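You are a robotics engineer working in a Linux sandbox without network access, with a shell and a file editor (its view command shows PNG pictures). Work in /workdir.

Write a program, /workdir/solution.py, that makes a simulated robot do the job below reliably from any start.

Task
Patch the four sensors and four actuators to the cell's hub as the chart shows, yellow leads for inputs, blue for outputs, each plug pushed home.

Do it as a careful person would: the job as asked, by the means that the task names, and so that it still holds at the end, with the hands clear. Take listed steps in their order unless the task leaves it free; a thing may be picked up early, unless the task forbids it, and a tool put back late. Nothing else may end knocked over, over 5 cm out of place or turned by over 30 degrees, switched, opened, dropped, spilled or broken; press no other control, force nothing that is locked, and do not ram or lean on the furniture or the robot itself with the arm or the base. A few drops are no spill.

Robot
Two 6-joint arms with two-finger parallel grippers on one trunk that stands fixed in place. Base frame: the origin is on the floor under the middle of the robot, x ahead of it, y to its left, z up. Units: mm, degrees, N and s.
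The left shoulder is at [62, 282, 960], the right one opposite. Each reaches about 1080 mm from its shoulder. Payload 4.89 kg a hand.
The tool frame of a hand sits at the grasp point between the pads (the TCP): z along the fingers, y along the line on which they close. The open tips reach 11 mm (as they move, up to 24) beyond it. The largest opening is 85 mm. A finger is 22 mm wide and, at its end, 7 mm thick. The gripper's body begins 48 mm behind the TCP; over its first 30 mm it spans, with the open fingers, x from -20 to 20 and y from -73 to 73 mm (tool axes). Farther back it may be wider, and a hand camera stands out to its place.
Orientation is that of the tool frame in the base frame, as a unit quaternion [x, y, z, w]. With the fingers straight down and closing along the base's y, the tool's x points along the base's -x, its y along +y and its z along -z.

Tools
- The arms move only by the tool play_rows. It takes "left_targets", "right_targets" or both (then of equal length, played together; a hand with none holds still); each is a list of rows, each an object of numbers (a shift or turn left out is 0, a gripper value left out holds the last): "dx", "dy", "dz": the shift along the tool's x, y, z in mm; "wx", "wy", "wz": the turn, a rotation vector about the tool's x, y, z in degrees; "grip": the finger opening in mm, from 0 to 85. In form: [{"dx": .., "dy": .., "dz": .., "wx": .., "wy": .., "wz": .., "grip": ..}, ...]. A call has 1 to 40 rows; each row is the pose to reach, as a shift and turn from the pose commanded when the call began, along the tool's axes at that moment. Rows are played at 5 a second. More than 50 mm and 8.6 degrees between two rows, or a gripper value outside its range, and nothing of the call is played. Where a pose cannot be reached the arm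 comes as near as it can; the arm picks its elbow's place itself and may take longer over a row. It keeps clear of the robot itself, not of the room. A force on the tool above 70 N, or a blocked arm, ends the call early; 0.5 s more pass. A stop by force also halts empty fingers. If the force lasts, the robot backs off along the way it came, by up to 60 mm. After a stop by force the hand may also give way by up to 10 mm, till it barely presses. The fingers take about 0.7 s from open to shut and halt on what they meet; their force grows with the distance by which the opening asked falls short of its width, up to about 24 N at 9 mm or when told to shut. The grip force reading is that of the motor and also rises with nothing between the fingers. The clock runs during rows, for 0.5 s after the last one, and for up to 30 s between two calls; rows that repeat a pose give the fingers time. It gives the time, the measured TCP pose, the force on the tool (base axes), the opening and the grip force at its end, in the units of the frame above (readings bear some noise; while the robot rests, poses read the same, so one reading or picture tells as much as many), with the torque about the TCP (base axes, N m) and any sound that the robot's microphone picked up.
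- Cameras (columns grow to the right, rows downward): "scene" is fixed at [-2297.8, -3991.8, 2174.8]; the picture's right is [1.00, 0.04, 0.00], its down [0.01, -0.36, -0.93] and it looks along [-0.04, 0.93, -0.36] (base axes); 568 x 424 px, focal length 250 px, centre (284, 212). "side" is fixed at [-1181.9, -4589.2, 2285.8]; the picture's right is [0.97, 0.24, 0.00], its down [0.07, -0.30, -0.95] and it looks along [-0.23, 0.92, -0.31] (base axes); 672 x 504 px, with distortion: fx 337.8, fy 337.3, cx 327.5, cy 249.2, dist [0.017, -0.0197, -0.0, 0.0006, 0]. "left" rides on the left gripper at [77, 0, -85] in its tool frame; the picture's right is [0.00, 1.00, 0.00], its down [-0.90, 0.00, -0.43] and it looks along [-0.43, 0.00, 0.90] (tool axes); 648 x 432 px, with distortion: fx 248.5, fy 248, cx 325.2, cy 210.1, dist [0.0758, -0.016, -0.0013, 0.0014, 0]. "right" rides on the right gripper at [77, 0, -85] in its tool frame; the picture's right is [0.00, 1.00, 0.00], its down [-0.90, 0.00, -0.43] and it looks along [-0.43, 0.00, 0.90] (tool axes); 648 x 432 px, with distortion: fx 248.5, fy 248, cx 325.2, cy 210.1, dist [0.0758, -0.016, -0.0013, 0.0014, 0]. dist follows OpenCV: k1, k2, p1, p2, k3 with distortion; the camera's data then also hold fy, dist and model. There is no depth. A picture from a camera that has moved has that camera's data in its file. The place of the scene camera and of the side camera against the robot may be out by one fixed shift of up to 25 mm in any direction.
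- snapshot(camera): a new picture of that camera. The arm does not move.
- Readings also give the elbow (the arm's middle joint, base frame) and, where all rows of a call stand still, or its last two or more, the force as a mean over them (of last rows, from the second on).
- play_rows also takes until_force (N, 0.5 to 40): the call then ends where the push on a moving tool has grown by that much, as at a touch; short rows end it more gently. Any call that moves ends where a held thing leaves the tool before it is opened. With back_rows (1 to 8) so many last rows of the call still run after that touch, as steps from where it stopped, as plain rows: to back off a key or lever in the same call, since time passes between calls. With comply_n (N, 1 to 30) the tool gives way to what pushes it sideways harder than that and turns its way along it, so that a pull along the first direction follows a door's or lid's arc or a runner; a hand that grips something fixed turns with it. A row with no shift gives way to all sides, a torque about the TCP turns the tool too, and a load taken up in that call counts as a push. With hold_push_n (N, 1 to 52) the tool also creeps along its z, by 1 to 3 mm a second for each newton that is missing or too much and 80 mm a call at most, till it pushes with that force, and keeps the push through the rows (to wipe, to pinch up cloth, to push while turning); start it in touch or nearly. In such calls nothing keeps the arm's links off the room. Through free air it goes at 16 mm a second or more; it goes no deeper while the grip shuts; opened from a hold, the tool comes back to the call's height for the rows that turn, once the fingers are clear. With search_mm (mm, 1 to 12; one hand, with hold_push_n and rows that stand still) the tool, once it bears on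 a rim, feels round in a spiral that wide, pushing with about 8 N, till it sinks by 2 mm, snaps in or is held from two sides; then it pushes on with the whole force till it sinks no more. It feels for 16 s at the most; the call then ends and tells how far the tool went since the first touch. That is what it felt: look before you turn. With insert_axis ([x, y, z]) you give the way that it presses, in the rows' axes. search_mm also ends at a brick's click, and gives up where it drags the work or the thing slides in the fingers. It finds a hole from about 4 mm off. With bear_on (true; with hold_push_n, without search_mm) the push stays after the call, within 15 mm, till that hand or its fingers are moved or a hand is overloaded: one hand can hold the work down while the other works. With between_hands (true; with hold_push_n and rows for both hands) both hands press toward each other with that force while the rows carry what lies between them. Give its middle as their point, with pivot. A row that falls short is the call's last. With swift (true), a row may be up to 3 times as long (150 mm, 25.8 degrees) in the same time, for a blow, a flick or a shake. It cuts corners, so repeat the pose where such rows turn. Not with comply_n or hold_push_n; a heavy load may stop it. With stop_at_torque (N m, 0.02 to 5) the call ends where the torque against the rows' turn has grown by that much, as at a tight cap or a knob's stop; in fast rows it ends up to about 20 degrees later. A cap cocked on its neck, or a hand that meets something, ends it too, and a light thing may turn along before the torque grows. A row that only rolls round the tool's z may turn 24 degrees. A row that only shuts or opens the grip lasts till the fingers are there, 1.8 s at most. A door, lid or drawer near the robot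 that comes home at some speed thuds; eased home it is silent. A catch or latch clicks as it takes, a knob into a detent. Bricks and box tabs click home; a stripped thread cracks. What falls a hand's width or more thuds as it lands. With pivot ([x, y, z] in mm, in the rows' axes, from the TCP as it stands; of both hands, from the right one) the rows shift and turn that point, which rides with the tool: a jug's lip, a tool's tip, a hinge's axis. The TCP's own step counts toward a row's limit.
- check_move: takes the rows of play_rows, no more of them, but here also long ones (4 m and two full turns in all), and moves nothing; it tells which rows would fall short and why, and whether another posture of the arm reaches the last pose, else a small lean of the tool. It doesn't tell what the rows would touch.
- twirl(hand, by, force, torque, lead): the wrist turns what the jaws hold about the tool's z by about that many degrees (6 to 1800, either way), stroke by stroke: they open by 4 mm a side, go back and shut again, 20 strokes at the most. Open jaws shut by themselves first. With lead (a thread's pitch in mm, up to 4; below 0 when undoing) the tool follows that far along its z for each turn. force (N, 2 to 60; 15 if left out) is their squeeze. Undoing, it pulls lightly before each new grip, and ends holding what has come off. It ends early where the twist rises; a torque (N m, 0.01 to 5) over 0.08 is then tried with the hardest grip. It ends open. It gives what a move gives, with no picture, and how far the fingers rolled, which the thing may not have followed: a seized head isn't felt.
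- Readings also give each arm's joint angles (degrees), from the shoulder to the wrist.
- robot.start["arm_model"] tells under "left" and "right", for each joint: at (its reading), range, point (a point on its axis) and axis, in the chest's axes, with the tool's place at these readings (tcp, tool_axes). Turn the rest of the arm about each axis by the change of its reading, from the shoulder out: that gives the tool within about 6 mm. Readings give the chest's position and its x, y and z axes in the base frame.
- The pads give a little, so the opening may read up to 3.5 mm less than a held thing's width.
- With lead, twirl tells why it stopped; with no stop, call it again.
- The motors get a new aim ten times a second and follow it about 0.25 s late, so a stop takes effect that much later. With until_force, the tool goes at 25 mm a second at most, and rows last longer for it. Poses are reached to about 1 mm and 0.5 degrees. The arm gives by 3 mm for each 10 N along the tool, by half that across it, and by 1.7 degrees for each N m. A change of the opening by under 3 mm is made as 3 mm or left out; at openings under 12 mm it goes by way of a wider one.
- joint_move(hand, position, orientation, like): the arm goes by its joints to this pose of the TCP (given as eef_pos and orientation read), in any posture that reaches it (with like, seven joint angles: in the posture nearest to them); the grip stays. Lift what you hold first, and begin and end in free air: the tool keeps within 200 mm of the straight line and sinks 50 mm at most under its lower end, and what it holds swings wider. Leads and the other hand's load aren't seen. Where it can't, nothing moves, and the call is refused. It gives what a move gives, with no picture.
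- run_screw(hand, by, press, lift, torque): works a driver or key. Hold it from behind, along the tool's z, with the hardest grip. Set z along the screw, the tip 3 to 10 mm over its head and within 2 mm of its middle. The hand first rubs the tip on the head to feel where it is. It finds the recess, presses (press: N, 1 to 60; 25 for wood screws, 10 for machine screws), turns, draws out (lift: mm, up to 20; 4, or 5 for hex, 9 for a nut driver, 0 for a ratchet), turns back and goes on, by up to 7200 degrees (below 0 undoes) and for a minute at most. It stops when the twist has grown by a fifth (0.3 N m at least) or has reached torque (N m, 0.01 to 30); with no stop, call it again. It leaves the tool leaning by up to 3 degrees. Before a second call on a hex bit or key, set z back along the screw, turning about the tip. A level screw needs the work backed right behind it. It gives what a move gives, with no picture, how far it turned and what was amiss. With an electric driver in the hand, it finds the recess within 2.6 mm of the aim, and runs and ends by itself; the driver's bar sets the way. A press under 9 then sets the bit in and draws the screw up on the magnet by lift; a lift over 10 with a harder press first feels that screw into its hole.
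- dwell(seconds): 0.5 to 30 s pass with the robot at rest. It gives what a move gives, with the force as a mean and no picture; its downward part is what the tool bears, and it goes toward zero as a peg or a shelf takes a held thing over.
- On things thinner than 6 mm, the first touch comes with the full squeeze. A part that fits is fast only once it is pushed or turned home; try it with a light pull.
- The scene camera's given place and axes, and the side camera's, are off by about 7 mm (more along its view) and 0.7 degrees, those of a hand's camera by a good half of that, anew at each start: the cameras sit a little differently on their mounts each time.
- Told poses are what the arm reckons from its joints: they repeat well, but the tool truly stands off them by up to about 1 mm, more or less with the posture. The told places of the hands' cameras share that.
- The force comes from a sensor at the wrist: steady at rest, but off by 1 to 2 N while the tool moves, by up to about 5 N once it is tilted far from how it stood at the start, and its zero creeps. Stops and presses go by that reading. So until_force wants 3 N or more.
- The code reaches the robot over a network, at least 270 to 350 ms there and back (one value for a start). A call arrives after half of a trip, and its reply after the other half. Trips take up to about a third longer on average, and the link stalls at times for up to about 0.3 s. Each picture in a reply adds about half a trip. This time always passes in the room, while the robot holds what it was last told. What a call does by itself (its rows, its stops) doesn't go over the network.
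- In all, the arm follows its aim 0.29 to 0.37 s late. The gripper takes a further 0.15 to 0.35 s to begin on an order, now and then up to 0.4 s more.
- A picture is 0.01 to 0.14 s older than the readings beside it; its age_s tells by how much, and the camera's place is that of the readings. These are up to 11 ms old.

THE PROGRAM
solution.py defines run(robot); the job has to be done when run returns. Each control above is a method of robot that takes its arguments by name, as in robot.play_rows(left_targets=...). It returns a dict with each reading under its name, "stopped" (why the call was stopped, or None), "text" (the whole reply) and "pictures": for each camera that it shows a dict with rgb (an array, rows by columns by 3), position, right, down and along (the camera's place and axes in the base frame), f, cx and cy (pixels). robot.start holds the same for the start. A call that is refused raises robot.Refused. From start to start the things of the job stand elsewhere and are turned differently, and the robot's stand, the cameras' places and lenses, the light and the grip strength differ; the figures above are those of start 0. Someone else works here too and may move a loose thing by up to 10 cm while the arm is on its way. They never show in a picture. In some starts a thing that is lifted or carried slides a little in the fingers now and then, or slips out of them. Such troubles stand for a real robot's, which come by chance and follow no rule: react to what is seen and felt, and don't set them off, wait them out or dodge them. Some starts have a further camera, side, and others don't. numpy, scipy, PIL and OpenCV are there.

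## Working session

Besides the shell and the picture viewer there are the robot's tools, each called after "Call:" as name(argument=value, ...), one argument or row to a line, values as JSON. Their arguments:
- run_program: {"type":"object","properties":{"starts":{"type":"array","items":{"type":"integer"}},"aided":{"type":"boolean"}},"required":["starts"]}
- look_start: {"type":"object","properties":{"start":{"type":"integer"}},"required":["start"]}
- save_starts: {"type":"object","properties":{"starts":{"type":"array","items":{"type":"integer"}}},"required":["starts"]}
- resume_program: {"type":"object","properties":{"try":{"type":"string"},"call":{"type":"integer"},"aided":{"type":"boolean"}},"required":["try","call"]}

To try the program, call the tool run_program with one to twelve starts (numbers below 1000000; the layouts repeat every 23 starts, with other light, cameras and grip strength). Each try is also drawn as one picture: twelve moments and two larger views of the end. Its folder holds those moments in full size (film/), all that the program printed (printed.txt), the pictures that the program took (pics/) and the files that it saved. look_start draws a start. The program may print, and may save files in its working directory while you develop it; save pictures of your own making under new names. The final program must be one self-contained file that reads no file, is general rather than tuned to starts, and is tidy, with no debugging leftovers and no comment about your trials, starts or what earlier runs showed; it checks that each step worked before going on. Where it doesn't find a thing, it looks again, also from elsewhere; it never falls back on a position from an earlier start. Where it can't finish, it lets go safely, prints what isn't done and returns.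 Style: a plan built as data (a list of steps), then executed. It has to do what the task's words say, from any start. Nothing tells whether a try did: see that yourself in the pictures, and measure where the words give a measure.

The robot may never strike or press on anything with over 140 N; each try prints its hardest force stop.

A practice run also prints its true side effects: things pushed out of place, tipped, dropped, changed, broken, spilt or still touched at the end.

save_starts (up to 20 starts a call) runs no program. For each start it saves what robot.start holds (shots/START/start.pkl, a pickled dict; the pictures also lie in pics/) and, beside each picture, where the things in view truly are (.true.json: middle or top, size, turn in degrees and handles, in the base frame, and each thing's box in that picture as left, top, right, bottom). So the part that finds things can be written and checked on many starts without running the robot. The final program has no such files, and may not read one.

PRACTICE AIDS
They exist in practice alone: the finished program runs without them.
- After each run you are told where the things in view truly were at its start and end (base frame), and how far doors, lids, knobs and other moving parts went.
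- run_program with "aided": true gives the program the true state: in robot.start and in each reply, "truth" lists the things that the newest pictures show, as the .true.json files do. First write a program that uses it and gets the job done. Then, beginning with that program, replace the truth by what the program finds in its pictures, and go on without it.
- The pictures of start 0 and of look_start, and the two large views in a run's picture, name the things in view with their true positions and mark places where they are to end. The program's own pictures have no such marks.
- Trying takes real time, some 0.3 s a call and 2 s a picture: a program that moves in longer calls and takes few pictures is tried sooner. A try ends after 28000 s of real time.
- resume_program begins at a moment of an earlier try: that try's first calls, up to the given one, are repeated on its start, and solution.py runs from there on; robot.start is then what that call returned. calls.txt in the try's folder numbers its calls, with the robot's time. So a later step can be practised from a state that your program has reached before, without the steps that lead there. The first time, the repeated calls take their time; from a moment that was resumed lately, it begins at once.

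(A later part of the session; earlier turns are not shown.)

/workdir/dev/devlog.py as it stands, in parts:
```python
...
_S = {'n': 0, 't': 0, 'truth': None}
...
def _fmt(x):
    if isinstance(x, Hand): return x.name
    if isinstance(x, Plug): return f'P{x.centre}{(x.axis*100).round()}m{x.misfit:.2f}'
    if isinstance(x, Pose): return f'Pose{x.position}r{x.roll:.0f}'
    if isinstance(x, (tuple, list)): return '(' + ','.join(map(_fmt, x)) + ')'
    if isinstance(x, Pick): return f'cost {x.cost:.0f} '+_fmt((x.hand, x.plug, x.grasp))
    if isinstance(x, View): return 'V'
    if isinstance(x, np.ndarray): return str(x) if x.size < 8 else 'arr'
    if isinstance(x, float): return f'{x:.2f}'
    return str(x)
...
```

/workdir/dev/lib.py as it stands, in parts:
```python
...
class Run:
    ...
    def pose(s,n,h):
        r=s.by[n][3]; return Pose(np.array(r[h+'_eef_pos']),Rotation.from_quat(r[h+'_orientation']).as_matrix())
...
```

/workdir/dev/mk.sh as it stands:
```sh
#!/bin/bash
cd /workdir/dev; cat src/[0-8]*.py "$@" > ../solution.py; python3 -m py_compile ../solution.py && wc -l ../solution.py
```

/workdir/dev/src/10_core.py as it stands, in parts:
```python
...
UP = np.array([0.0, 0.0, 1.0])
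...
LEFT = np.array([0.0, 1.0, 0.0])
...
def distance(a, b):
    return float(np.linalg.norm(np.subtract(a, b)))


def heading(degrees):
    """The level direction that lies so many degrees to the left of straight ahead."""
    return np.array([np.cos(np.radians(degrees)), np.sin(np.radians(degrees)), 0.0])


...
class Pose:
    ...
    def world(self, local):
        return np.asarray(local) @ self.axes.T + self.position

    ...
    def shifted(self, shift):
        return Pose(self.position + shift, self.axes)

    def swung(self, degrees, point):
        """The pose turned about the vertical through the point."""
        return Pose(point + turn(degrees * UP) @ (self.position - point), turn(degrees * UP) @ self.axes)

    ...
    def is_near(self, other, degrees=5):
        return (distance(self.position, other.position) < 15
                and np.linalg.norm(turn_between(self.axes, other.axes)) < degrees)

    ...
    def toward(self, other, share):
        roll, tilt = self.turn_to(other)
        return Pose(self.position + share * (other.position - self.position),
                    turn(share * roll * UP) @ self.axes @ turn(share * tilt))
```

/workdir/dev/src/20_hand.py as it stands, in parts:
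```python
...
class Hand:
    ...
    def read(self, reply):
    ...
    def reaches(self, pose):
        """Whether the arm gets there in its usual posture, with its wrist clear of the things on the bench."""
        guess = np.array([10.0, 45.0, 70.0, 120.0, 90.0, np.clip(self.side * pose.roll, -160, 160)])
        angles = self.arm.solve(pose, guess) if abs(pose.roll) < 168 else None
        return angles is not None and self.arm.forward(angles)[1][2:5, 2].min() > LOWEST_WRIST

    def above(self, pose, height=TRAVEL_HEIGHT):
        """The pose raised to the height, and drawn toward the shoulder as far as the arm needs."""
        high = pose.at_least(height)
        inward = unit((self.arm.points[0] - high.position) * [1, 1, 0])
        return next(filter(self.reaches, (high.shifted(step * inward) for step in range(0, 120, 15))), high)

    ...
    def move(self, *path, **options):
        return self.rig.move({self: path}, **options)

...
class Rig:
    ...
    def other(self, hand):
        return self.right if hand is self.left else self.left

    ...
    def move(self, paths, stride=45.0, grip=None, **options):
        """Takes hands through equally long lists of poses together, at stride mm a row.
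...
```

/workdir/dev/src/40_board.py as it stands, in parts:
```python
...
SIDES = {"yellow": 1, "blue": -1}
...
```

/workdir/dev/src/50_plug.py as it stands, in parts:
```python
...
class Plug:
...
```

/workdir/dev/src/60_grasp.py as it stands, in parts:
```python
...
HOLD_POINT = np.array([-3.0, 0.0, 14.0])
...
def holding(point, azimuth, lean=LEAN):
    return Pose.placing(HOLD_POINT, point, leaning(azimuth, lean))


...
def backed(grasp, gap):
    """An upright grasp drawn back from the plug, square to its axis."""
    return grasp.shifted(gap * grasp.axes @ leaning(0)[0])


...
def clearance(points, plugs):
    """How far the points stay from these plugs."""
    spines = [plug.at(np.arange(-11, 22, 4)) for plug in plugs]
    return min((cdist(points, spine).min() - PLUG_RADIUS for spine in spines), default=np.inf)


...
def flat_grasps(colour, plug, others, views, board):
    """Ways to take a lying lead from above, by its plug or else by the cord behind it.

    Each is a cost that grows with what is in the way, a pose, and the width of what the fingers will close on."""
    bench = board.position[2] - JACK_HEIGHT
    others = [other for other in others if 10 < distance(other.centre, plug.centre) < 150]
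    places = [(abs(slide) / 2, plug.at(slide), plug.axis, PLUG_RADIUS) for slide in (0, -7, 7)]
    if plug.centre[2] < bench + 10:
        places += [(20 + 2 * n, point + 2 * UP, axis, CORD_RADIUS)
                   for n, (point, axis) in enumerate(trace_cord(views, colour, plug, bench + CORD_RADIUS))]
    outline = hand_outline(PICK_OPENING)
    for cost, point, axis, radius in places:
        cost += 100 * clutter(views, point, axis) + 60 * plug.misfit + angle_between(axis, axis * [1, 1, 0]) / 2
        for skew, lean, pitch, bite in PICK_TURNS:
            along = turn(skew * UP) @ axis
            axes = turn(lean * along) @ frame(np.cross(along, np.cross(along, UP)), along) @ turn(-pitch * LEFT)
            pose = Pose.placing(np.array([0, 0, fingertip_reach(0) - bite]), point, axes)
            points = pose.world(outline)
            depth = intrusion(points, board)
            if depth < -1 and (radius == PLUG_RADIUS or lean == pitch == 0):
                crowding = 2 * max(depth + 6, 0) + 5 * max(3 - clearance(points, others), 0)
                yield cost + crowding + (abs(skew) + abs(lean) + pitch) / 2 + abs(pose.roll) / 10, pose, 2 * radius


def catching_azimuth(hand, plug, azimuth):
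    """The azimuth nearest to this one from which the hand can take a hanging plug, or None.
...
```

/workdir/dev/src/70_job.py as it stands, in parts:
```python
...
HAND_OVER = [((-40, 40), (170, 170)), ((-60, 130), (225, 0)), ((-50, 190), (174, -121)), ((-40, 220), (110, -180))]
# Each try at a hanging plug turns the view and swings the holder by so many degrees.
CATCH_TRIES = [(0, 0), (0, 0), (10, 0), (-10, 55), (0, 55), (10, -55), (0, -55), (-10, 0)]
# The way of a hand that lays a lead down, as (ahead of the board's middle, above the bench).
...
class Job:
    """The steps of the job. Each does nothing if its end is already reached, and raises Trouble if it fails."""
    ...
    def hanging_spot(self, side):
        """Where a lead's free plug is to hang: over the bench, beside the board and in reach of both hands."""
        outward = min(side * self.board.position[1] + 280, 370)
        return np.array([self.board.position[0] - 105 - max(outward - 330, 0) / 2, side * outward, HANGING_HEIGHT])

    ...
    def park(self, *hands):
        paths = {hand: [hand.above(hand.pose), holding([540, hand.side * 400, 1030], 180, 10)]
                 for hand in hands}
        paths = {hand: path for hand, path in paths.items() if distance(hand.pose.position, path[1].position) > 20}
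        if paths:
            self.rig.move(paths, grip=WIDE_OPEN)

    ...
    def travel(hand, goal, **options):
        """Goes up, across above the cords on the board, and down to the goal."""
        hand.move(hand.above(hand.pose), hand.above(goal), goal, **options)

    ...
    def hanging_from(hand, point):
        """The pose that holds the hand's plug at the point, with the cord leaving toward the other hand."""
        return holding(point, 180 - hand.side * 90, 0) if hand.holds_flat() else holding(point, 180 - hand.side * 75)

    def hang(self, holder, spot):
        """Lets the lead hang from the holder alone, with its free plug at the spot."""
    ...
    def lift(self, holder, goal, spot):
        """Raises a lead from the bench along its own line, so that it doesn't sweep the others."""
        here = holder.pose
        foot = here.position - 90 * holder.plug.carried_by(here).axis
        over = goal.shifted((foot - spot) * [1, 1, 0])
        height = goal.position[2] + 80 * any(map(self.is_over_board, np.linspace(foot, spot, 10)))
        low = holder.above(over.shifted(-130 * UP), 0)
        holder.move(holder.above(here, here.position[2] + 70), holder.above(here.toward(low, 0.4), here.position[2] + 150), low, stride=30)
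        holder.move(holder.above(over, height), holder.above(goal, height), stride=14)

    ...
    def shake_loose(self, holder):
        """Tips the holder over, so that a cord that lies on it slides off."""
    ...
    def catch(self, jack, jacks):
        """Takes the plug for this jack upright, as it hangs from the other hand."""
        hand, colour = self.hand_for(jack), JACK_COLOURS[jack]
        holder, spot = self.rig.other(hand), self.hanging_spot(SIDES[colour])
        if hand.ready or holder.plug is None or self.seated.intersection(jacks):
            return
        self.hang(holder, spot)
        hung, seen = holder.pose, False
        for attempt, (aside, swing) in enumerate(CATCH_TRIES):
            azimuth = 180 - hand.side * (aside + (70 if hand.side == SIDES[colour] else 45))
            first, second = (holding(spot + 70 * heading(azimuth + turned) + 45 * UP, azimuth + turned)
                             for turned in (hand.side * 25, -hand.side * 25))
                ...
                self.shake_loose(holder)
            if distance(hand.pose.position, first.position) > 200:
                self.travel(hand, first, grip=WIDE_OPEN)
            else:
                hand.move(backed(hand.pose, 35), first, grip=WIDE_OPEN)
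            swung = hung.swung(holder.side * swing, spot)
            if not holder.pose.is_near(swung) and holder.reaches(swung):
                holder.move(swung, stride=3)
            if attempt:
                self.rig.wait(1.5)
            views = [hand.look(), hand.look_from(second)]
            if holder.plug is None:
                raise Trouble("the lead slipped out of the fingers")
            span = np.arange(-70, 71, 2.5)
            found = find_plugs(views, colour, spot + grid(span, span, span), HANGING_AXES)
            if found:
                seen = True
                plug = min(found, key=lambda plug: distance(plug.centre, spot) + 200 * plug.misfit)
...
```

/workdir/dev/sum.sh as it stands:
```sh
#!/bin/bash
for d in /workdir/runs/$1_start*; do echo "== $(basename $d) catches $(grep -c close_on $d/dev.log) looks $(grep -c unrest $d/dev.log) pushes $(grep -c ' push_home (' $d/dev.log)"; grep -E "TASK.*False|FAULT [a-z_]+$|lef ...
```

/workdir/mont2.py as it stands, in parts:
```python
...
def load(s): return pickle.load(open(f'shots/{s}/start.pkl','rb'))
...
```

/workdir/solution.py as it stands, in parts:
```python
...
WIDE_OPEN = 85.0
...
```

View /workdir/view/v.png

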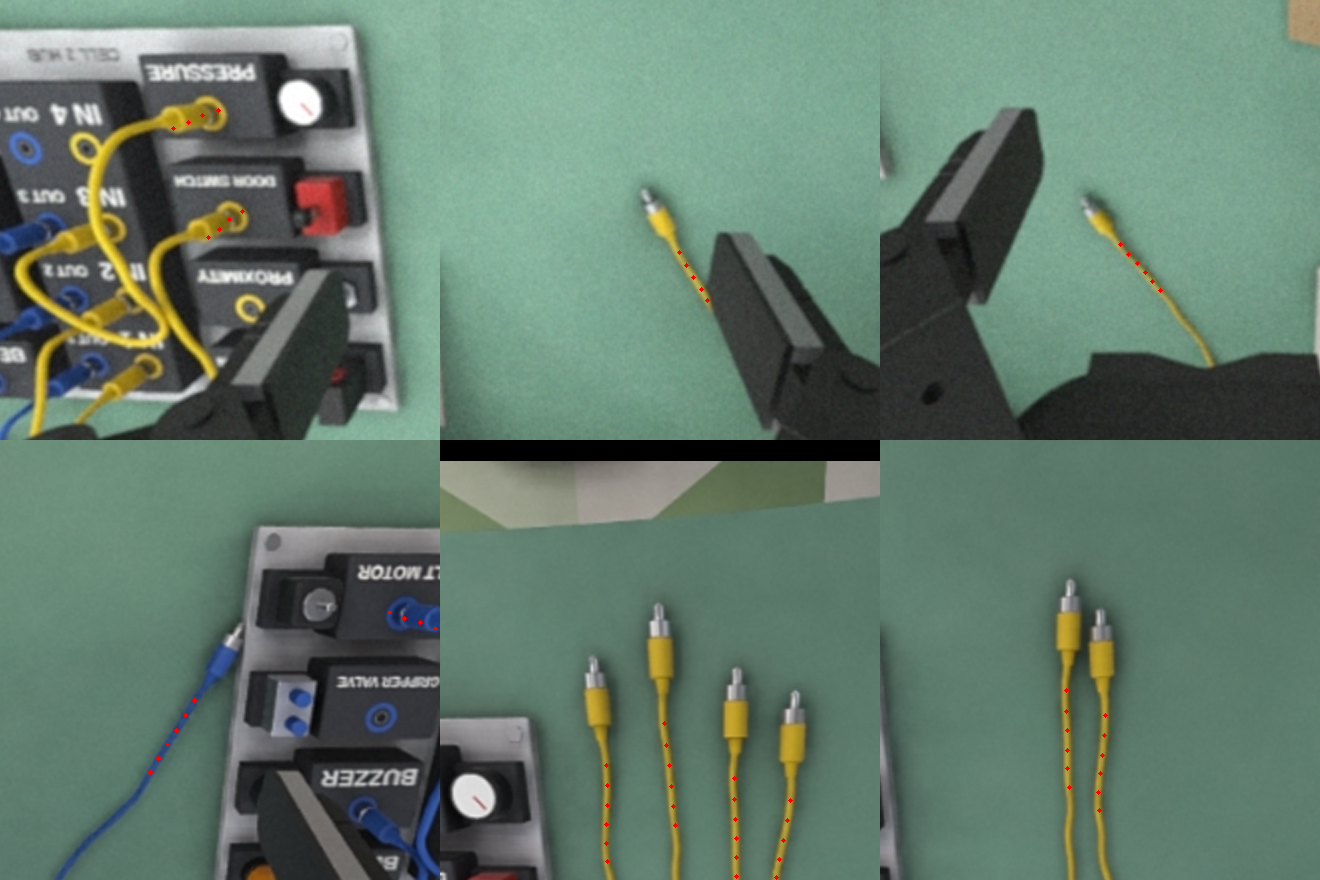

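```bash
cd /workdir/dev; python3 - <<'E'
p='src/60_grasp.py'; s=open(p).read()
s=s.replace("5 * max(3 - clearance(points, others), 0)","5 * max(3 - clearance(points[outline[:, 2] > 0], others), 0)")
open(p,'w').write(s)
E
cat > q10.py <<'E'
from lib import *
st=pickle.load(open('/workdir/shots/19/start.pkl','rb'))
class Rb: start=st
job=Job(Rb); rig=job.rig
for up in (0,50,100):
 for by in (10,):
  job.board=Pose(np.array([825.7,by,778.5]),np.eye(3))
  for h in rig.hands:
    h.board=job.board
    for side in (1,-1):
        spot=job.hanging_spot(side)+up*UP; az=180-h.side*(70 if h.side==side else 45)
        o=rig.other(h); o.plug=Plug(HOLD_POINT,np.array([.57,0,.82]))
        hung=job.hanging_from(o,spot+220*UP-40*h.side*LEFT)
        print(up,by,h.name[0],side,*[''.join('#' if catching_azimuth(h,Plug(spot,np.sin(np.radians(t))*heading(a)-np.cos(np.radians(t))*UP),az) is not None else '.' for a in range(0,360,20)) for t in (20,35,50,65)],[s for s in range(-150,151,30) if o.reaches(hung.swung(o.side*s,spot))])
E
python3 q10.py
```

```text
0 10 l 1 #####.############ ####...########### .........#####..## ..........###..... [0, 30, 60]
0 10 l -1 ######..########## ####.....######..# ..........##...... .................. [-60, -30, 0, 30, 60, 90, 120, 150]
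0 10 r 1 ##########...##### ##..######.....### .......#.......... .................. [-60, -30, 0, 30, 60, 90, 120, 150]
0 10 r -1 #############.#### ############...### .##..#####........ ......###......... [0, 30, 60]
50 10 l 1 #####.############ ####...########### ###......#####..## ..........####.... [0, 30, 60]
50 10 l -1 ######..########## ####.....######### ###.......#####..# .................. [-30, 0, 30, 60, 90, 120, 150]
50 10 r 1 ##########...##### #########......### ##..####........## .................. [-30, 0, 30, 60, 90, 120, 150]
50 10 r -1 #############.#### ############...### ###..#####......## .....####......... [0, 30, 60]
100 10 l 1 #####.############ ####...########### ###......######.## ##........####...# [0, 30, 60]
100 10 l -1 ######...######### ####.....######### ###........####### #.#........###...# [-30, 0, 30, 60, 90, 120, 150]
100 10 r 1 ##########...##### #########......### ########........## ##...###........#. [-30, 0, 30, 60, 90, 120, 150]
100 10 r -1 #############.#### ############...### ###.######......## ##...####........# [0, 30, 60]
```

```bash
cd /workdir/dev; python3 - <<'E'
p='src/70_job.py'; s=open(p).read()
s=s.replace('''# Each try at a hanging plug turns the view and swings the holder by so many degrees.
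CATCH_TRIES = [(0, 0), (0, 0), (10, 0), (-10, 55), (0, 55), (10, -55), (0, -55), (-10, 0)]''','''# Each try at a hanging plug turns the view and swings the holder by so many degrees, and raises it so far.
CATCH_TRIES = [(0, 0, 0), (0, 0, 0), (10, 0, 100), (-10, 55, 100), (0, 55, 100), (10, -30, 100), (0, 25, 100),
               (-10, 0, 0)]''')
a=s.index("        holder, spot = self.rig.other(hand), self.hanging_spot(SIDES[colour])"); b=s.index("            if attempt:\n")
s=s[:a]+'''        holder, home = self.rig.other(hand), self.hanging_spot(SIDES[colour])
        if hand.ready or holder.plug is None or self.seated.intersection(jacks):
            return
        self.hang(holder, home)
        hung, seen = holder.pose, False
        for attempt, (aside, swing, rise) in enumerate(CATCH_TRIES):
            spot = home + rise * UP
            swung = hung.swung(holder.side * swing, home).shifted(rise * UP)
            if attempt and not holder.reaches(swung):
                continue
            azimuth = 180 - hand.side * (aside + (70 if hand.side == SIDES[colour] else 45))
            first, second = (holding(spot + 70 * heading(azimuth + turned) + 45 * UP, azimuth + turned)
                             for turned in (hand.side * 25, -hand.side * 25))
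            if attempt == 2 and not seen:
                self.park(hand)
                self.shake_loose(holder)
            if distance(hand.pose.position, first.position) > 250:
                self.travel(hand, first, grip=WIDE_OPEN)
            else:
                hand.move(backed(hand.pose, 35), first, grip=WIDE_OPEN)
            if not holder.pose.is_near(swung):
                holder.move(swung, stride=4)
'''+s[b:]
s=s.replace('''        holder.move(holder.above(here, here.position[2] + 70), holder.above(here.toward(low, 0.4), here.position[2] + 150), low, stride=30)
''','''        holder.move(here.shifted(50 * UP), holder.above(here.toward(low, 0.3), low.position[2] - 80), low, stride=30)
''')
open(p,'w').write(s)
p='devlog.py'; s=open(p).read()
s=s.replace("_fmt((x.hand, x.plug, x.grasp))","_fmt((x.hand, x.plug, x.grasp, x.grasp.axes[:, 2], x.width))")
open(p,'w').write(s)
E
sed -n '/def catch/,/def take_hanging/p' src/70_job.py; ./mk.sh devlog.py; grep -n "^425\|^41[5-9]" ../runs/015_start21/calls.txt | head -5
```

```text
    def catch(self, jack, jacks):
        """Takes the plug for this jack upright, as it hangs from the other hand."""
        hand, colour = self.hand_for(jack), JACK_COLOURS[jack]
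        holder, home = self.rig.other(hand), self.hanging_spot(SIDES[colour])
        if hand.ready or holder.plug is None or self.seated.intersection(jacks):
            return
        self.hang(holder, home)
        hung, seen = holder.pose, False
        for attempt, (aside, swing, rise) in enumerate(CATCH_TRIES):
            spot = home + rise * UP
            swung = hung.swung(holder.side * swing, home).shifted(rise * UP)
            if attempt and not holder.reaches(swung):
                continue
            azimuth = 180 - hand.side * (aside + (70 if hand.side == SIDES[colour] else 45))
            first, second = (holding(spot + 70 * heading(azimuth + turned) + 45 * UP, azimuth + turned)
                             for turned in (hand.side * 25, -hand.side * 25))
            if attempt == 2 and not seen:
                self.park(hand)
                self.shake_loose(holder)
            if distance(hand.pose.position, first.position) > 250:
                self.travel(hand, first, grip=WIDE_OPEN)
            else:
                hand.move(backed(hand.pose, 35), first, grip=WIDE_OPEN)
            if not holder.pose.is_near(swung):
                holder.move(swung, stride=4)
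            if attempt:
                self.rig.wait(1.5)
            views = [hand.look(), hand.look_from(second)]
            if holder.plug is None:
                raise Trouble("the lead slipped out of the fingers")
            span = np.arange(-70, 71, 2.5)
            found = find_plugs(views, colour, spot + grid(span, span, span), HANGING_AXES)
            if found:
                seen = True
                plug = min(found, key=lambda plug: distance(plug.centre, spot) + 200 * plug.misfit)
                if self.take_hanging(hand, colour, plug, views, azimuth):
                    return
        self.lay_down(colour)
        raise Trouble("no plug hung still where it could be taken")

    def take_hanging(self, hand, colour, plug, views, azimuth):
1471 ../solution.py
415:415 810.4 s play_rows
416:416 812.7 s play_rows
417:417 816.4 s play_rows
418:418 819.5 s play_rows
419:419 819.8 s snapshot
```

```bash
cd /workdir/dev; cat > force.py <<'E'
_fg = flat_grasps
_MODE = ['c32', 'c92', 'p15', 'p30', 'c56', 'c80', 'c92', 'p30']
def flat_grasps(colour, plug, others, views, board):
    mode = _MODE[min(7, len(_S['job'].seated) // 2)]
    for cost, pose, width in _fg(colour, plug, others, views, board):
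        if mode[0] == 'c': ok = width < 5 and abs(distance(pose.position[:2], plug.centre[:2]) - int(mode[1:])) < 7
        else: ok = width > 5 and abs(np.degrees(np.arcsin(-pose.axes[:, 2] @ plug.axis)) - int(mode[1:])) < 4
        yield (cost - 15 if ok else cost + 60), pose, width
E
./mk.sh devlog.py force.py
```

```text
1479 ../solution.py
```

Call:
run_program(
  starts=[19,21,22],
)

```text
start 19: the program ran to its end; ended at 1103 s after 513 calls; force stops 0; side effects: none; picture: runs/016_start19/film.png
truly, at the start (base frame, mm): yellow lead middle [809.0, 218.0, 743.0]; yellow plug middle [652.0, 218.0, 746.0], turned -90.0 degrees; yellow plug middle [966.0, 220.0, 746.0], turned -90.0 degrees; yellow lead middle [783.0, 255.0, 743.0]; yellow plug middle [626.0, 252.0, 746.0], turned -89.0 degrees; yellow plug middle [940.0, 259.0, 746.0], turned -89.0 degrees; yellow lead middle [896.0, 306.0, 744.0]; yellow plug middle [745.0, 268.0, 746.0], turned -70.0 degrees; yellow plug middle [1052.0, 325.0, 746.0], turned -88.0 degrees; yellow lead middle [779.0, 324.0, 743.0]; yellow plug middle [622.0, 315.0, 746.0], turned -85.0 degrees; yellow plug middle [936.0, 333.0, 746.0], turned -87.0 degrees; blue lead middle [784.0, -193.0, 743.0]; blue plug middle [628.0, -186.0, 746.0], turned -93.0 degrees; blue plug middle [941.0, -202.0, 746.0], turned -93.0 degrees; blue lead middle [829.0, -257.0, 743.0]
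truly, at the end (base frame, mm): yellow lead middle [825.0, 58.0, 860.0]; yellow plug middle [858.0, 114.0, 791.0], turned 167.0 degrees; yellow plug middle [750.0, 30.0, 791.0], turned 134.0 degrees; yellow lead middle [913.0, 82.0, 864.0]; yellow plug middle [923.0, 114.0, 791.0], turned 163.0 degrees; yellow plug middle [854.0, 30.0, 791.0], turned 149.0 degrees; yellow lead middle [801.0, 84.0, 837.0]; yellow plug middle [729.0, 114.0, 791.0], turned 92.0 degrees; yellow plug middle [802.0, 30.0, 791.0], turned -136.0 degrees; yellow lead middle [880.0, 83.0, 834.0]; yellow plug middle [794.0, 114.0, 791.0], turned 37.0 degrees; yellow plug middle [906.0, 30.0, 791.0], turned -151.0 degrees; blue lead middle [821.0, -71.0, 813.0]; blue plug middle [729.0, -94.0, 792.0], turned 57.0 degrees; blue plug middle [854.0, -10.0, 791.0], turned 33.0 degrees; blue lead middle [886.0, -48.0, 856.0]
truly, parts that move: brown spares box right lid wing turns from 90 (shut) to 0 (open) degrees: 0 at the start, 0 to 0 on the way, 0 at the end; brown spares box lid flap turns from 90 (shut) to 0 (open) degrees: 0 at the start, 0 to 0 on the way, 0 at the end; brown spares box lid turns from 90 (shut) to 0 (open) degrees: 0 at the start, 0 to 0 on the way, 0 at the end
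All eight leads are patched.
seated 16 t 1103.0 troubles 1

start 21: the program ran to its end; ended at 1216 s after 580 calls; force stops 0; side effects: none; picture: runs/016_start21/film.png
truly, at the start (base frame, mm): yellow lead middle [808.0, 331.0, 743.0]; yellow plug middle [651.0, 332.0, 746.0], turned -90.0 degrees; yellow plug middle [964.0, 332.0, 746.0], turned -90.0 degrees; yellow lead middle [866.0, 417.0, 745.0]; yellow plug middle [715.0, 376.0, 746.0], turned -74.0 degrees; yellow plug middle [1021.0, 429.0, 746.0], turned -93.0 degrees; yellow lead middle [808.0, 407.0, 743.0]; yellow plug middle [653.0, 432.0, 746.0], turned -99.0 degrees; yellow plug middle [961.0, 372.0, 746.0], turned -108.0 degrees; yellow lead middle [871.0, 472.0, 743.0]; yellow plug middle [715.0, 476.0, 746.0], turned -91.0 degrees; yellow plug middle [1028.0, 469.0, 746.0], turned -91.0 degrees; blue lead middle [795.0, -91.0, 743.0]; blue plug middle [638.0, -78.0, 746.0], turned -95.0 degrees; blue plug middle [951.0, -107.0, 746.0], turned -95.0 degrees; blue lead middle [905.0, -134.0, 743.0]
truly, at the end (base frame, mm): yellow lead middle [918.0, 174.0, 858.0]; yellow plug middle [924.0, 214.0, 791.0], turned 132.0 degrees; yellow plug middle [854.0, 130.0, 791.0], turned 147.0 degrees; yellow lead middle [831.0, 162.0, 852.0]; yellow plug middle [750.0, 130.0, 791.0], turned 179.0 degrees; yellow plug middle [859.0, 214.0, 791.0], turned 179.0 degrees; yellow lead middle [803.0, 182.0, 827.0]; yellow plug middle [729.0, 214.0, 791.0], turned 85.0 degrees; yellow plug middle [802.0, 130.0, 791.0], turned -155.0 degrees; yellow lead middle [881.0, 184.0, 824.0]; yellow plug middle [793.0, 214.0, 791.0], turned 18.0 degrees; yellow plug middle [906.0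, 130.0, 791.0], turned -146.0 degrees; blue lead middle [805.0, 32.0, 858.0]; blue plug middle [794.0, 6.0, 791.0], turned 54.0 degrees; blue plug middle [750.0, 90.0, 791.0], turned 26.0 degrees; blue lead middle [889.0, 53.0, 851.0]
truly, parts that move: brown spares box lid turns from 90 (shut) to 0 (open) degrees: 0 at the start, 0 to 0 on the way, 0 at the end; brown spares box lid flap turns from 90 (shut) to 0 (open) degrees: 0 at the start, 0 to 0 on the way, 0 at the end; brown spares box right lid wing turns from 90 (shut) to 0 (open) degrees: 0 at the start, 0 to 0 on the way, 0 at the end; brown spares box left lid wing turns from 90 (shut) to 0 (open) degrees: 0 at the start, 0 to 0 on the way, 0 at the end; brown spares box back wall turns from 90 (shut) to 0 (open) degrees: -0 at the start, -0 to -0 on the way, -0 at the end; brown spares box right back ear turns from 90 (shut) to 0 (open) degrees: 0 at the start, 0 to 0 on the way, 0 at the end
All eight leads are patched.
seated 16 t 1215.8 troubles 3

start 22: the program ran to its end; ended at 1096 s after 527 calls; force stops 0; side effects: none; picture: runs/016_start22/film.png
truly, at the start (base frame, mm): yellow lead middle [785.0, 219.0, 743.0]; yellow plug middle [629.0, 207.0, 746.0], turned -85.0 degrees; yellow plug middle [941.0, 232.0, 746.0], turned -85.0 degrees; yellow lead middle [805.0, 271.0, 743.0]; yellow plug middle [648.0, 272.0, 746.0], turned -90.0 degrees; yellow plug middle [962.0, 273.0, 746.0], turned -90.0 degrees; yellow lead middle [835.0, 314.0, 743.0]; yellow plug middle [678.0, 308.0, 746.0], turned -88.0 degrees; yellow plug middle [991.0, 321.0, 746.0], turned -88.0 degrees; yellow lead middle [786.0, 366.0, 743.0]; yellow plug middle [630.0, 356.0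, 746.0], turned -86.0 degrees; yellow plug middle [942.0, 377.0, 746.0], turned -86.0 degrees; blue lead middle [788.0, -197.0, 743.0]; blue plug middle [632.0, -188.0, 746.0], turned -94.0 degrees; blue plug middle [945.0, -208.0, 746.0], turned -94.0 degrees; blue lead middle [788.0, -248.0, 743.0]
truly, at the end (base frame, mm): yellow lead middle [887.0, -259.0, 745.0]; yellow plug middle [735.0, -270.0, 747.0], turned -110.0 degrees; yellow plug middle [1040.0, -267.0, 746.0], turned -105.0 degrees; yellow lead middle [914.0, 81.0, 863.0]; yellow plug middle [923.0, 114.0, 791.0], turned 158.0 degrees; yellow plug middle [853.0, 30.0, 791.0], turned 151.0 degrees; yellow lead middle [803.0, 84.0, 835.0]; yellow plug middle [729.0, 114.0, 791.0], turned 87.0 degrees; yellow plug middle [802.0, 30.0, 791.0], turned -135.0 degrees; yellow lead middle [877.0, 86.0, 843.0]; yellow plug middle [794.0, 114.0, 791.0], turned 25.0 degrees; yellow plug middle [906.0, 30.0, 791.0], turned -138.0 degrees; blue lead middle [801.0, -62.0, 863.0]; blue plug middle [793.0, -95.0, 792.0], turned 8.0 degrees; blue plug middle [750.0, -10.0, 791.0], turned 27.0 degrees; blue lead middle [919.0, -66.0, 829.0]
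truly, parts that move: brown spares box lid flap turns from 90 (shut) to 0 (open) degrees: 0 at the start, 0 to 0 on the way, 0 at the end; brown spares box lid turns from 90 (shut) to 0 (open) degrees: 0 at the start, 0 to 0 on the way, 0 at the end; brown spares box right lid wing turns from 90 (shut) to 0 (open) degrees: 0 at the start, 0 to 0 on the way, 0 at the end; brown spares box left lid wing turns from 90 (shut) to 0 (open) degrees: 0 at the start, 0 to 0 on the way, 0 at the end; brown spares box left back ear turns from 90 (shut) to 0 (open) degrees: 0 at the start, 0 to 0 on the way, 0 at the end; brown spares box right back ear turns from 90 (shut) to 0 (open) degrees: 0 at the start, 0 to 0 on the way, 0 at the end; brown spares box back wall turns from 90 (shut) to 0 (open) degrees: -0 at the start, -0 to -0 on the way, -0 at the end
Not done: no plug is home in PROXIMITY, IN 4.
seated 14 t 1095.7 troubles 12
```

```bash
cd /workdir/dev; for s in 19 21 22; do echo == $s; grep -E "cost|False|Error|thud|left the" ../runs/016_start$s/dev.log | sed -E 's/; the commanded pose.*got//; s/== TASK (.*) False [^:]*: /\1 FAIL /' | cut -c1-200 | awk '{k=$0; sub(/^\[[0-9 ]*\]/,"",k); if(k!=p)print; p=k}' | head -24; done
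```

```text
== 19
[31 61]   -> find_lead cost 11 (left,P[632.5 251.5 746.5][-100.   -1.    1.]m0.09,Pose[664.5 251.3 763.6]r-3,[ 0.  0. -1.],4.00)
[38 81] patch DOOR SWITCH to IN 1 FAIL the fingers didn't get the lead
[42 86]   -> find_lead cost 11 (left,P[628.2 315.3 745.9][-100.  -10.    0.]m0.09,Pose[660.1 318.2 763.6]r5,[ 0.  0. -1.],4.00)
[100 206]   -> find_lead cost 21 (right,P[ 671.7 -351.3  746.6][-97.   8.  21.]m0.11,Pose[ 762.9 -356.5  764. ]r0,[ 0.  0. -1.],4.00)
[151 316]   -> find_lead cost -1 (left,P[632.2 252.6 745.8][-100.    3.    2.]m0.09,Pose[627.  252.7 766.8]r-1,[ 0.2 -0.  -1. ],13.00)
[202 425]   -> find_lead cost 7 (right,P[ 633.3 -186.   747.3][-100.    5.   -2.]m0.10,Pose[ 621.  -185.4  767.8]r-3,[ 0.5 -0.  -0.9],13.00)
[253 543]   -> find_lead cost 18 (left,P[750.6 269.8 745.4][-94. -33.   3.]m0.11,Pose[803.5 288.2 763.6]r21,[ 0.  0. -1.],4.00)
[311 662]   -> find_lead cost 20 (right,P[ 677.7 -256.   744.5][-99.   2. -11.]m0.11,Pose[ 757.4 -252.7  764. ]r5,[ 0.  0. -1.],4.00)
[408 872]   -> find_lead cost 76 (left,P[693.1 217.5 751.2][-98.   1.  17.]m0.10,Pose[696.7 221.1 771.3]r1,[-0.2 -0.2 -1. ],13.00)
[460 980]   -> find_lead cost 12 (right,P[ 682.5 -302.3  747. ][-98.   4.  18.]m0.11,Pose[ 674.4 -302.   769.6]r-2,[ 0.3 -0.  -0.9],13.00)
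== 21
[31 63]   -> find_lead cost 11 (left,P[719.3 476.  746.3][-100.   -0.    5.]m0.09,Pose[751.3 476.1 763. ]r1,[ 0.  0. -1.],4.00)
[82 174]   -> find_lead cost 22 (right,P[ 647.2 -207.9  746.9][-99.  13.  -5.]m0.10,Pose[ 737.7 -223.7  763.1]r-5,[ 0.  0. -1.],4.00)
[133 278]   -> find_lead cost -1 (left,P[656.2 331.8 744.6][-100.   -1.   -0.]m0.10,Pose[650.5 331.8 765.5]r0,[ 0.3  0.  -1. ],13.00)
[184 382]   -> find_lead cost 7 (right,P[ 785.8 -206.8  745.5][-100.    9.   -0.]m0.11,Pose[ 773.7 -205.7  766.2]r-5,[ 0.5 -0.  -0.9],13.00)
[235 484]   -> find_lead cost 15 (left,P[658.3 430.7 745.6][-99.  16.   3.]m0.10,Pose[713.7 423.2 763. ]r-5,[ 0.  0. -1.],4.00)
[280 586]   -> push_home False
[289 610] patch PRESSURE to IN 3 FAIL the plug didn't go home in PRESSURE
[336 703]   -> find_lead cost 21 (right,P[ 754.7 -148.1  746. ][-100.   -7.   -0.]m0.11,Pose[ 833.8 -136.9  763.1]r11,[ 0.  0. -1.],4.00)
[388 821]   -> find_lead cost 23 (left,P[701.5 391.  746.9][-94. -34.   8.]m0.10,Pose[787.6 423.3 763. ]r17,[ 0.  0. -1.],4.00)
[395 839] patch PROXIMITY to IN 4 FAIL the fingers didn't get the lead
[399 844]   -> find_lead cost 37 (left,P[701.  391.2 745.7][-94. -32.   7.]m0.10,Pose[787.4 422.5 763. ]r2,[ 0.  0. -1.],4.00)
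[406 861] patch PROXIMITY to IN 4 FAIL the fingers didn't get the lead
[447 930]   -> find_lead cost 46 (left,P[996.5 429.  747. ][99. -9. -5.]m0.11,Pose[905.  436.7 763. ]r166,[ 0.  0. -1.],4.00)
[523 1092]   -> find_lead cost 16 (right,P[643.9 -77.8 745.6][-99.   9.  -4.]m0.10,Pose[631.9 -73.3 765.9]r-20,[ 0.5 -0.2 -0.8],13.00)
== 22
[31 61]   -> find_lead cost 11 (left,P[635.5 355.5 744.7][-100.   -9.    2.]m0.09,Pose[667.4 357.9 763.9]r3,[ 0.  0. -1.],4.00)
[82 170]   -> find_lead cost 21 (right,P[ 637.  -241.6  745.9][-100.    7.   -4.]m0.09,Pose[ 728.8 -240.7  763.7]r5,[ 0.  0. -1.],4.00)
[133 279]   -> find_lead cost -1 (left,P[654.7 271.1 745.1][-100.    1.    2.]m0.09,Pose[649.5 271.1 766.1]r-0,[ 0.2 -0.  -1. ],13.00)
[184 390]   -> find_lead cost 9 (right,P[ 795.4 -287.6  747.9][-99.  15.   2.]m0.12,Pose[ 784.  -285.8  768.9]r-9,[ 0.5 -0.1 -0.9],13.00)
[235 503]   -> find_lead cost 15 (left,P[683.7 307.4 744.9][-99.  -5.  11.]m0.10,Pose[739.5 309.9 763.9]r5,[ 0.  0. -1.],4.00)
[293 620]   -> find_lead cost 20 (right,P[ 669.1 -363.9  743.9][-99.  -1. -11.]m0.11,Pose[ 748.8 -367.8  763.7]r-5,[ 0.  0. -1.],4.00)
[389 814]   -> find_lead cost 67 (right,P[633.7 207.5 745.4][-100.   -8.   -1.]m0.10,Pose[633.4 207.5 764.4]r5,[ 0.  0. -1.],13.00)
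[396 834] patch PROXIMITY to IN 4 FAIL a move fell short
[473 976]   -> find_lead cost 68 (right,P[ 635.7 -188.   744.9][-99.  11.  -5.]m0.10,Pose[ 634.9 -187.9  763.9]r-6,[ 0. -0. -1.],13.00)
```

```bash
cd /workdir/dev; sed -E 's/; the commanded pose.*got//' ../runs/016_start22/dev.log | awk -F'[][ ]' '($2>=389 && $2<=432)' | cut -c1-330 | head -40;  sed -E 's/; the commanded pose.*got//' ../runs/016_start21/dev.log | awk -F'[][ ]' '($2>=275 && $2<=332)' | cut -c1-250; cat > q11.py <<'E'
from lib import *
for s in (19,21,22):
    R=Run(f'016_start{s}')
    for l in R.L:
        n,k,kw,rep=l[:4]
        if k=='play_rows' and kw.get('until_force')==8:
            h='left' if 'left_targets' in kw else 'right'
            r=kw[h+'_targets'][-1]; p0=R.pose(n-1,h); goal=p0.world([r['dx'],r['dy'],r['dz']]); p=R.pose(n,h); nx=R.by[n+1][3]; n2=R.by[n+2][3]
            print(s,n,h,'goal',goal,'end',p.position-goal,'F',rep[h+'_contact_force'][2],'STOP' if rep['stopped'] else '','shut',nx[h+'_grip_width'],nx[h+'_contact_force'],'then',n2.get(h+'_grip_width'))
E
python3 q11.py
```

```text
[389 814]    find_plugs ()
[389 814]   -> find_lead cost 67 (right,P[633.7 207.5 745.4][-100.   -8.   -1.]m0.10,Pose[633.4 207.5 764.4]r5,[ 0.  0. -1.],13.00)
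[394 826] hang (right,[720.7 289.2 850. ])
[396 834]     play_rows [] None right hand out of reach, approached as far as the arm can: row 13 (row 13: joint 3 at its end (1 is at the shoulder); short by 14.0 mm and 0.0 degrees) ('right', [672.3, 109.2, 1143.2], [0.2, -0.5, -0.7], 13.0)
[396 834] TROUBLE hang a move fell short
[396 834] == TASK patch PROXIMITY to IN 4 False patch PROXIMITY to IN 4: a move fell short
[397 835] hang (right,[720.7 289.2 850. ])
[398 838]     play_rows [] None right hand out of reach, approached as far as the arm can: row 7 (row 7: joint 3 at its end (1 is at the shoulder); short by 25.0 mm and 0.0 degrees) ('right', [627.4, 79.2, 1223.2], [0.2, -0.7, -0.7], 13.0)
[398 838] TROUBLE hang a move fell short
[398 838] == TASK patch PROXIMITY to IN 4 False patch PROXIMITY to IN 4: a move fell short
[399 839] hang (right,[720.7 289.2 850. ])
[400 841]     play_rows [] None right hand out of reach, approached as far as the arm can: row 2 (row 2: joint 3 at its end (1 is at the shoulder); short by 6.0 mm and 0.0 degrees) ('right', [625.4, 83.2, 1223.4], [0.7, -0.4, -1.2], 13.0)
[400 841] TROUBLE hang a move fell short
[400 841] == TASK patch PROXIMITY to IN 4 False patch PROXIMITY to IN 4: a move fell short
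[401 842] hang (right,[720.7 289.2 850. ])
[402 844]     play_rows [] None right hand out of reach, approached as far as the arm can: row 2 (row 2: joint 3 at its end (1 is at the shoulder); short by 7.0 mm and 0.0 degrees) ('right', [623.4, 86.1, 1223.2], [0.6, -1.2, -0.5], 13.0)
[402 844] TROUBLE hang a move fell short
[402 844] == TASK patch PROXIMITY to IN 4 False patch PROXIMITY to IN 4: a move fell short
[403 845] hang (right,[720.7 289.2 850. ])
[404 846]     play_rows [] None right hand out of reach, approached as far as the arm can: row 2 (row 2: joint 3 at its end (1 is at the shoulder); short by 5.0 mm and 0.0 degrees) ('right', [622.2, 90.9, 1222.6], [-0.3, 0.0, -0.7], 13.0)
[404 846] TROUBLE hang a move fell short
[404 846] == TASK patch PROXIMITY to IN 4 False patch PROXIMITY to IN 4: a move fell short
[405 848] hang (right,[720.7 289.2 850. ])
[406 849]     play_rows [] None right hand out of reach, approached as far as the arm can: row 2 (row 2: joint 3 at its end (1 is at the shoulder); short by 6.0 mm and 0.0 degrees) ('right', [620.8, 92.9, 1223.4], [-0.2, -0.1, 0.0], 13.0)
[406 849] TROUBLE hang a move fell short
[406 849] == TASK patch PROXIMITY to IN 4 False patch PROXIMITY to IN 4: a move fell short
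[407 850] hang (right,[720.7 289.2 850. ])
[408 852]     play_rows [] None right hand out of reach, approached as far as the arm can: row 2 (row 2: joint 3 at its end (1 is at the shoulder); short by 6.0 mm and 0.0 degrees) ('right', [619.6, 94.6, 1222.4], [-0.4, 0.6, -0.6], 13.0)
[408 852] TROUBLE hang a move fell short
[408 852] == TASK patch PROXIMITY to IN 4 False patch PROXIMITY to IN 4: a move fell short
[409 853] hang (right,[720.7 289.2 850. ])
[410 855]     play_rows [] None right hand out of reach, approached as far as the arm can: row 2 (row 2: joint 3 at its end (1 is at the shoulder); short by 7.0 mm and 0.0 degrees) ('right', [617.7, 96.4, 1224.1], [0.2, -0.5, -0.4], 13.0)
[410 855] TROUBLE hang a move fell short
[410 855] == TASK patch PROXIMITY to IN 4 False patch PROXIMITY to IN 4: a move fell short
[411 856] hang (right,[720.7 289.2 850. ])
[412 858]     play_rows [] None right hand out of reach, approached as far as the arm can: row 2 (row 2: joint 3 at its end (1 is at the shoulder); short by 6.0 mm and 0.0 degrees) ('right', [616.9, 98.7, 1223.2], [-0.1, -0.8, -0.4], 13.0)
[412 858] TROUBLE hang a move fell short
[412 858] == TASK patch PROXIMITY to IN 4 False patch PROXIMITY to IN 4: a move fell short
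[413 859] hang (right,[720.7 289.2 850. ])
[414 860]     play_rows [] None right hand out of reach, approached as far as the arm can: row 2 (row 2: joint 3 at its end (1 is at the shoulder); short by 9.0 mm and 0.0 degrees) ('right', [616.2, 100.0, 1223.7], [-0.9, -0.8, -1.3], 13.0)
[277 572]    body_end 0.00
[277 572]    ready left True 12.8 []
[277 572] push_home (left,Pose[724.9 223.4 808.4]r-65)
[279 584]     play_rows ['insert_axis', 'hold_push_n', 'search_mm'] stopped in row 6 (left hand): it sank and bears again, or is held from two sides the left tool went since the first touch: [-0.7, 1.2, -6.9] ('left', [724.1, 225.0, 811.6], [-0.9, 3.
[280 586]     play_rows ['until_force'] stopped in row 8 (left hand): the force on the tool changed by as much as was asked  ('left', [723.9, 225.1, 811.4], [-0.2, 1.9, -0.7], 12.8)
[280 586]   -> push_home False
[282 588]    body_end -2.75
[282 588]    ready left True 12.8 []
[282 588] push_home (left,Pose[724.9 223.4 805.6]r-65)
[284 598]     play_rows ['insert_axis', 'hold_push_n', 'search_mm'] stopped in row 6 (left hand): it sank and bears again, or is held from two sides the left tool went since the first touch: [-1.7, -0.3, -0.4] ('left', [723.1, 222.1, 813.7], [-0.7, 2
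[284 598]   -> push_home False
[286 600]    body_end -0.75
[286 600]    ready left True 12.8 []
[286 600] push_home (left,Pose[724.9 223.4 804.9]r-65)
[288 608]     play_rows ['insert_axis', 'hold_push_n', 'search_mm'] stopped in row 6 (left hand): it sank and bears again, or is held from two sides the left tool went since the first touch: [-2.1, 0.8, -1.2] ('left', [722.4, 223.4, 812.7], [-0.3, 2.
[289 610]     play_rows ['until_force'] stopped in row 8 (left hand): the force on the tool changed by as much as was asked  ('left', [722.6, 223.6, 812.1], [-2.6, 0.9, -0.6], 12.8)
[289 610]   -> push_home False
[289 610] == TASK patch PRESSURE to IN 3 False patch PRESSURE to IN 3: the plug didn't go home in PRESSURE
[291 617] close_on (right,yellow,P[802.1 130.1 796.6][  -0.   -0. -100.]m0.00,185)
[294 621]    body_end 0.75
[295 624]     play_rows [] None heard: pop ('right', [791.8, 129.1, 833.2], [0.3, -0.9, -2.6], 12.8)
[296 624]    body_end 0.25
[296 624]    ready right True 12.8 []
[297 626] hang (right,[701.1 370.  850. ])
[304 639]    find_plugs (P[689.2 367.4 855.9][  8. -31. -95.]m0.12)
[307 642]    unrest 0.009491047
[307 642] close_on (left,yellow,P[689.4 367.  855.3][  9. -33. -94.]m0.14,110)
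[310 647]    body_end -0.25
[312 653]    body_end 0.50
[312 653]    ready right True 12.8 []
[313 653]    body_end 0.00
[313 653]    ready left True 12.8 []
[315 655]    body_end -0.75
[315 655]    ready right True 12.8 []
[315 655] push_home (right,Pose[791.3 129.1 808.9]r5)
[317 661]     play_rows ['insert_axis', 'hold_push_n', 'search_mm'] stopped in row 6 (right hand): it sank and bears again, or is held from two sides the right tool went since the first touch: [-0.7, 0.0, -7.8] | heard: snap ('right', [790.4, 129.2, 
[317 661]   -> push_home True
[322 671]    body_end 0.25
[322 671]    ready left True 12.8 []
[322 671] push_home (left,Pose[725.3 222.6 809.2]r-65)
[324 678]     play_rows ['insert_axis', 'hold_push_n', 'search_mm'] stopped in row 6 (left hand): it sank and bears again, or is held from two sides the left tool went since the first touch: [-0.4, 1.1, -7.5] | heard: snap ('left', [724.5, 223.1, 808
[324 678]   -> push_home True
[327 686] inspect ()
[329 690]    body_end -1.00
[329 690]    body_end None
[329 690]    body_end -0.50
[329 690]    body_end -8.75
[329 690]    body_end -0.25
[329 690]    body_end -1.00
[329 690]    body_end -0.50
[329 690]    body_end 0.00
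[329 690]    body_end 0.00
[329 690]    body_end None
[331 694]    body_end -1.25
[331 694]    body_end -0.75
[331 694]    body_end -1.25
[331 694] == TASK patch PRESSURE to IN 3 True 
[331 694] find_lead (blue)
19 35 left goal [664.31 251.41 763.42] end [0.19 0.19 0.88] F 2.5  shut 2.8 [0.3, 1.3, 2.5] then 44.4
19 46 left goal [659.97 318.16 763.51] end [-0.07  0.14  0.79] F 0.5  shut 3.2 [0.1, -1.3, 0.0] then 3.2
19 104 right goal [ 763.04 -356.63  764.  ] end [ 0.66 -0.57  0.3 ] F 1.7  shut 3.6 [-0.4, 1.4, 3.4] then 3.6
19 155 left goal [627.13 252.72 767.18] end [-0.23 -0.12  0.32] F -0.4  shut 12.8 [-0.1, -1.2, -0.4] then 12.8
19 206 right goal [ 620.68 -185.48  767.89] end [-0.68 -0.02  0.11] F 0.2  shut 12.8 [0.4, 1.0, 0.2] then 12.8
19 257 left goal [803.21 288.27 764.24] end [-0.51 -0.07  0.36] F -0.1  shut 3.2 [-1.2, -0.6, 0.1] then 3.2
19 315 right goal [ 757.3  -252.76  763.8 ] end [0.3  0.56 0.3 ] F 2.4  shut 3.6 [0.4, -0.8, 3.4] then 3.2
19 413 left goal [697.32 217.86 767.08] end [-0.02 -0.36  0.62] F 2.0  shut 12.8 [-0.3, 0.2, 0.3] then 12.8
19 464 right goal [ 674.82 -302.18  769.22] end [-0.02 -0.22  0.28] F 1.0  shut 12.8 [0.3, 1.4, 1.0] then 12.8
21 35 left goal [751.32 476.46 761.9 ] end [-0.02 -0.06  2.1 ] F 5.5  shut 2.9 [-1.2, -1.3, 7.2] then 2.9
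21 86 right goal [ 737.45 -223.7   762.87] end [-0.45  0.4   1.03] F 3.7  shut 3.2 [-0.4, -0.1, 3.6] then 3.2
21 137 left goal [650.56 332.05 766.49] end [0.34 0.55 0.21] F -0.5  shut 12.8 [0.4, -0.7, 0.0] then 12.8
21 188 right goal [ 773.36 -205.64  766.72] end [0.24 0.04 0.48] F -1.7  shut 12.8 [0.2, -0.2, -1.7] then 12.8
21 239 left goal [713.56 423.39 762.46] end [0.04 0.51 1.54] F 2.4  shut 3.2 [1.9, 0.2, 3.2] then 3.2
21 340 right goal [ 833.12 -136.95  763.74] end [ 0.08 -0.15  0.36] F 0.4  shut 3.2 [0.8, 0.2, 2.6] then 3.2
21 392 left goal [787.56 423.37 762.73] end [-0.46  0.13  1.27] F 4.6  shut 2.6 [-0.5, -1.8, 4.0] then 43.5
21 403 left goal [787.39 422.38 763.65] end [-0.09  0.02  0.45] F 1.9  shut 2.6 [1.2, -0.8, 2.4] then 44.5
21 452 left goal [905.49 436.43 762.56] end [-0.59 -0.73  1.54] F 3.7  shut 3.2 [-0.4, -2.1, 4.0] then 3.2
21 527 right goal [631.84 -73.25 766.02] end [-0.04  0.45  0.48] F -0.1  shut 12.8 [-0.1, 0.9, -0.5] then 12.8
22 35 left goal [667.63 357.75 764.57] end [-0.63  0.05  0.13] F 1.0  shut 3.2 [0.4, 0.1, 1.1] then 3.2
22 86 right goal [ 728.74 -240.89  763.74] end [0.36 0.09 0.66] F 3.6  shut 3.2 [-0.1, -2.1, 3.0] then 3.2
22 137 left goal [649.59 271.26 766.81] end [-0.09 -0.16  0.39] F 1.2  shut 13.0 [0.0, 0.4, 1.3] then 13.0
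22 188 right goal [ 784.05 -285.88  768.27] end [ 0.65 -0.62  0.63] F 1.6  shut 13.0 [1.1, -0.5, 1.4] then 13.0
22 239 left goal [739.53 310.06 763.51] end [-0.13 -0.06  0.59] F 3.2  shut 3.2 [1.4, -0.5, 4.5] then 3.2
22 297 right goal [ 748.67 -367.09  765.73] end [ 0.33 -0.21 -0.03] F -0.2  shut 2.9 [-0.1, 0.4, 0.0] then 2.9
22 393 right goal [633.72 206.71 765.46] end [0.18 0.29 0.24] F 0.1  shut 13.0 [-0.2, -0.4, 0.2] then 13.0
22 478 right goal [ 635.48 -189.42  765.69] end [ 0.02 -0.58 -0.19] F 0.0  shut 13.0 [0.3, -0.8, 0.3] then 13.0
```

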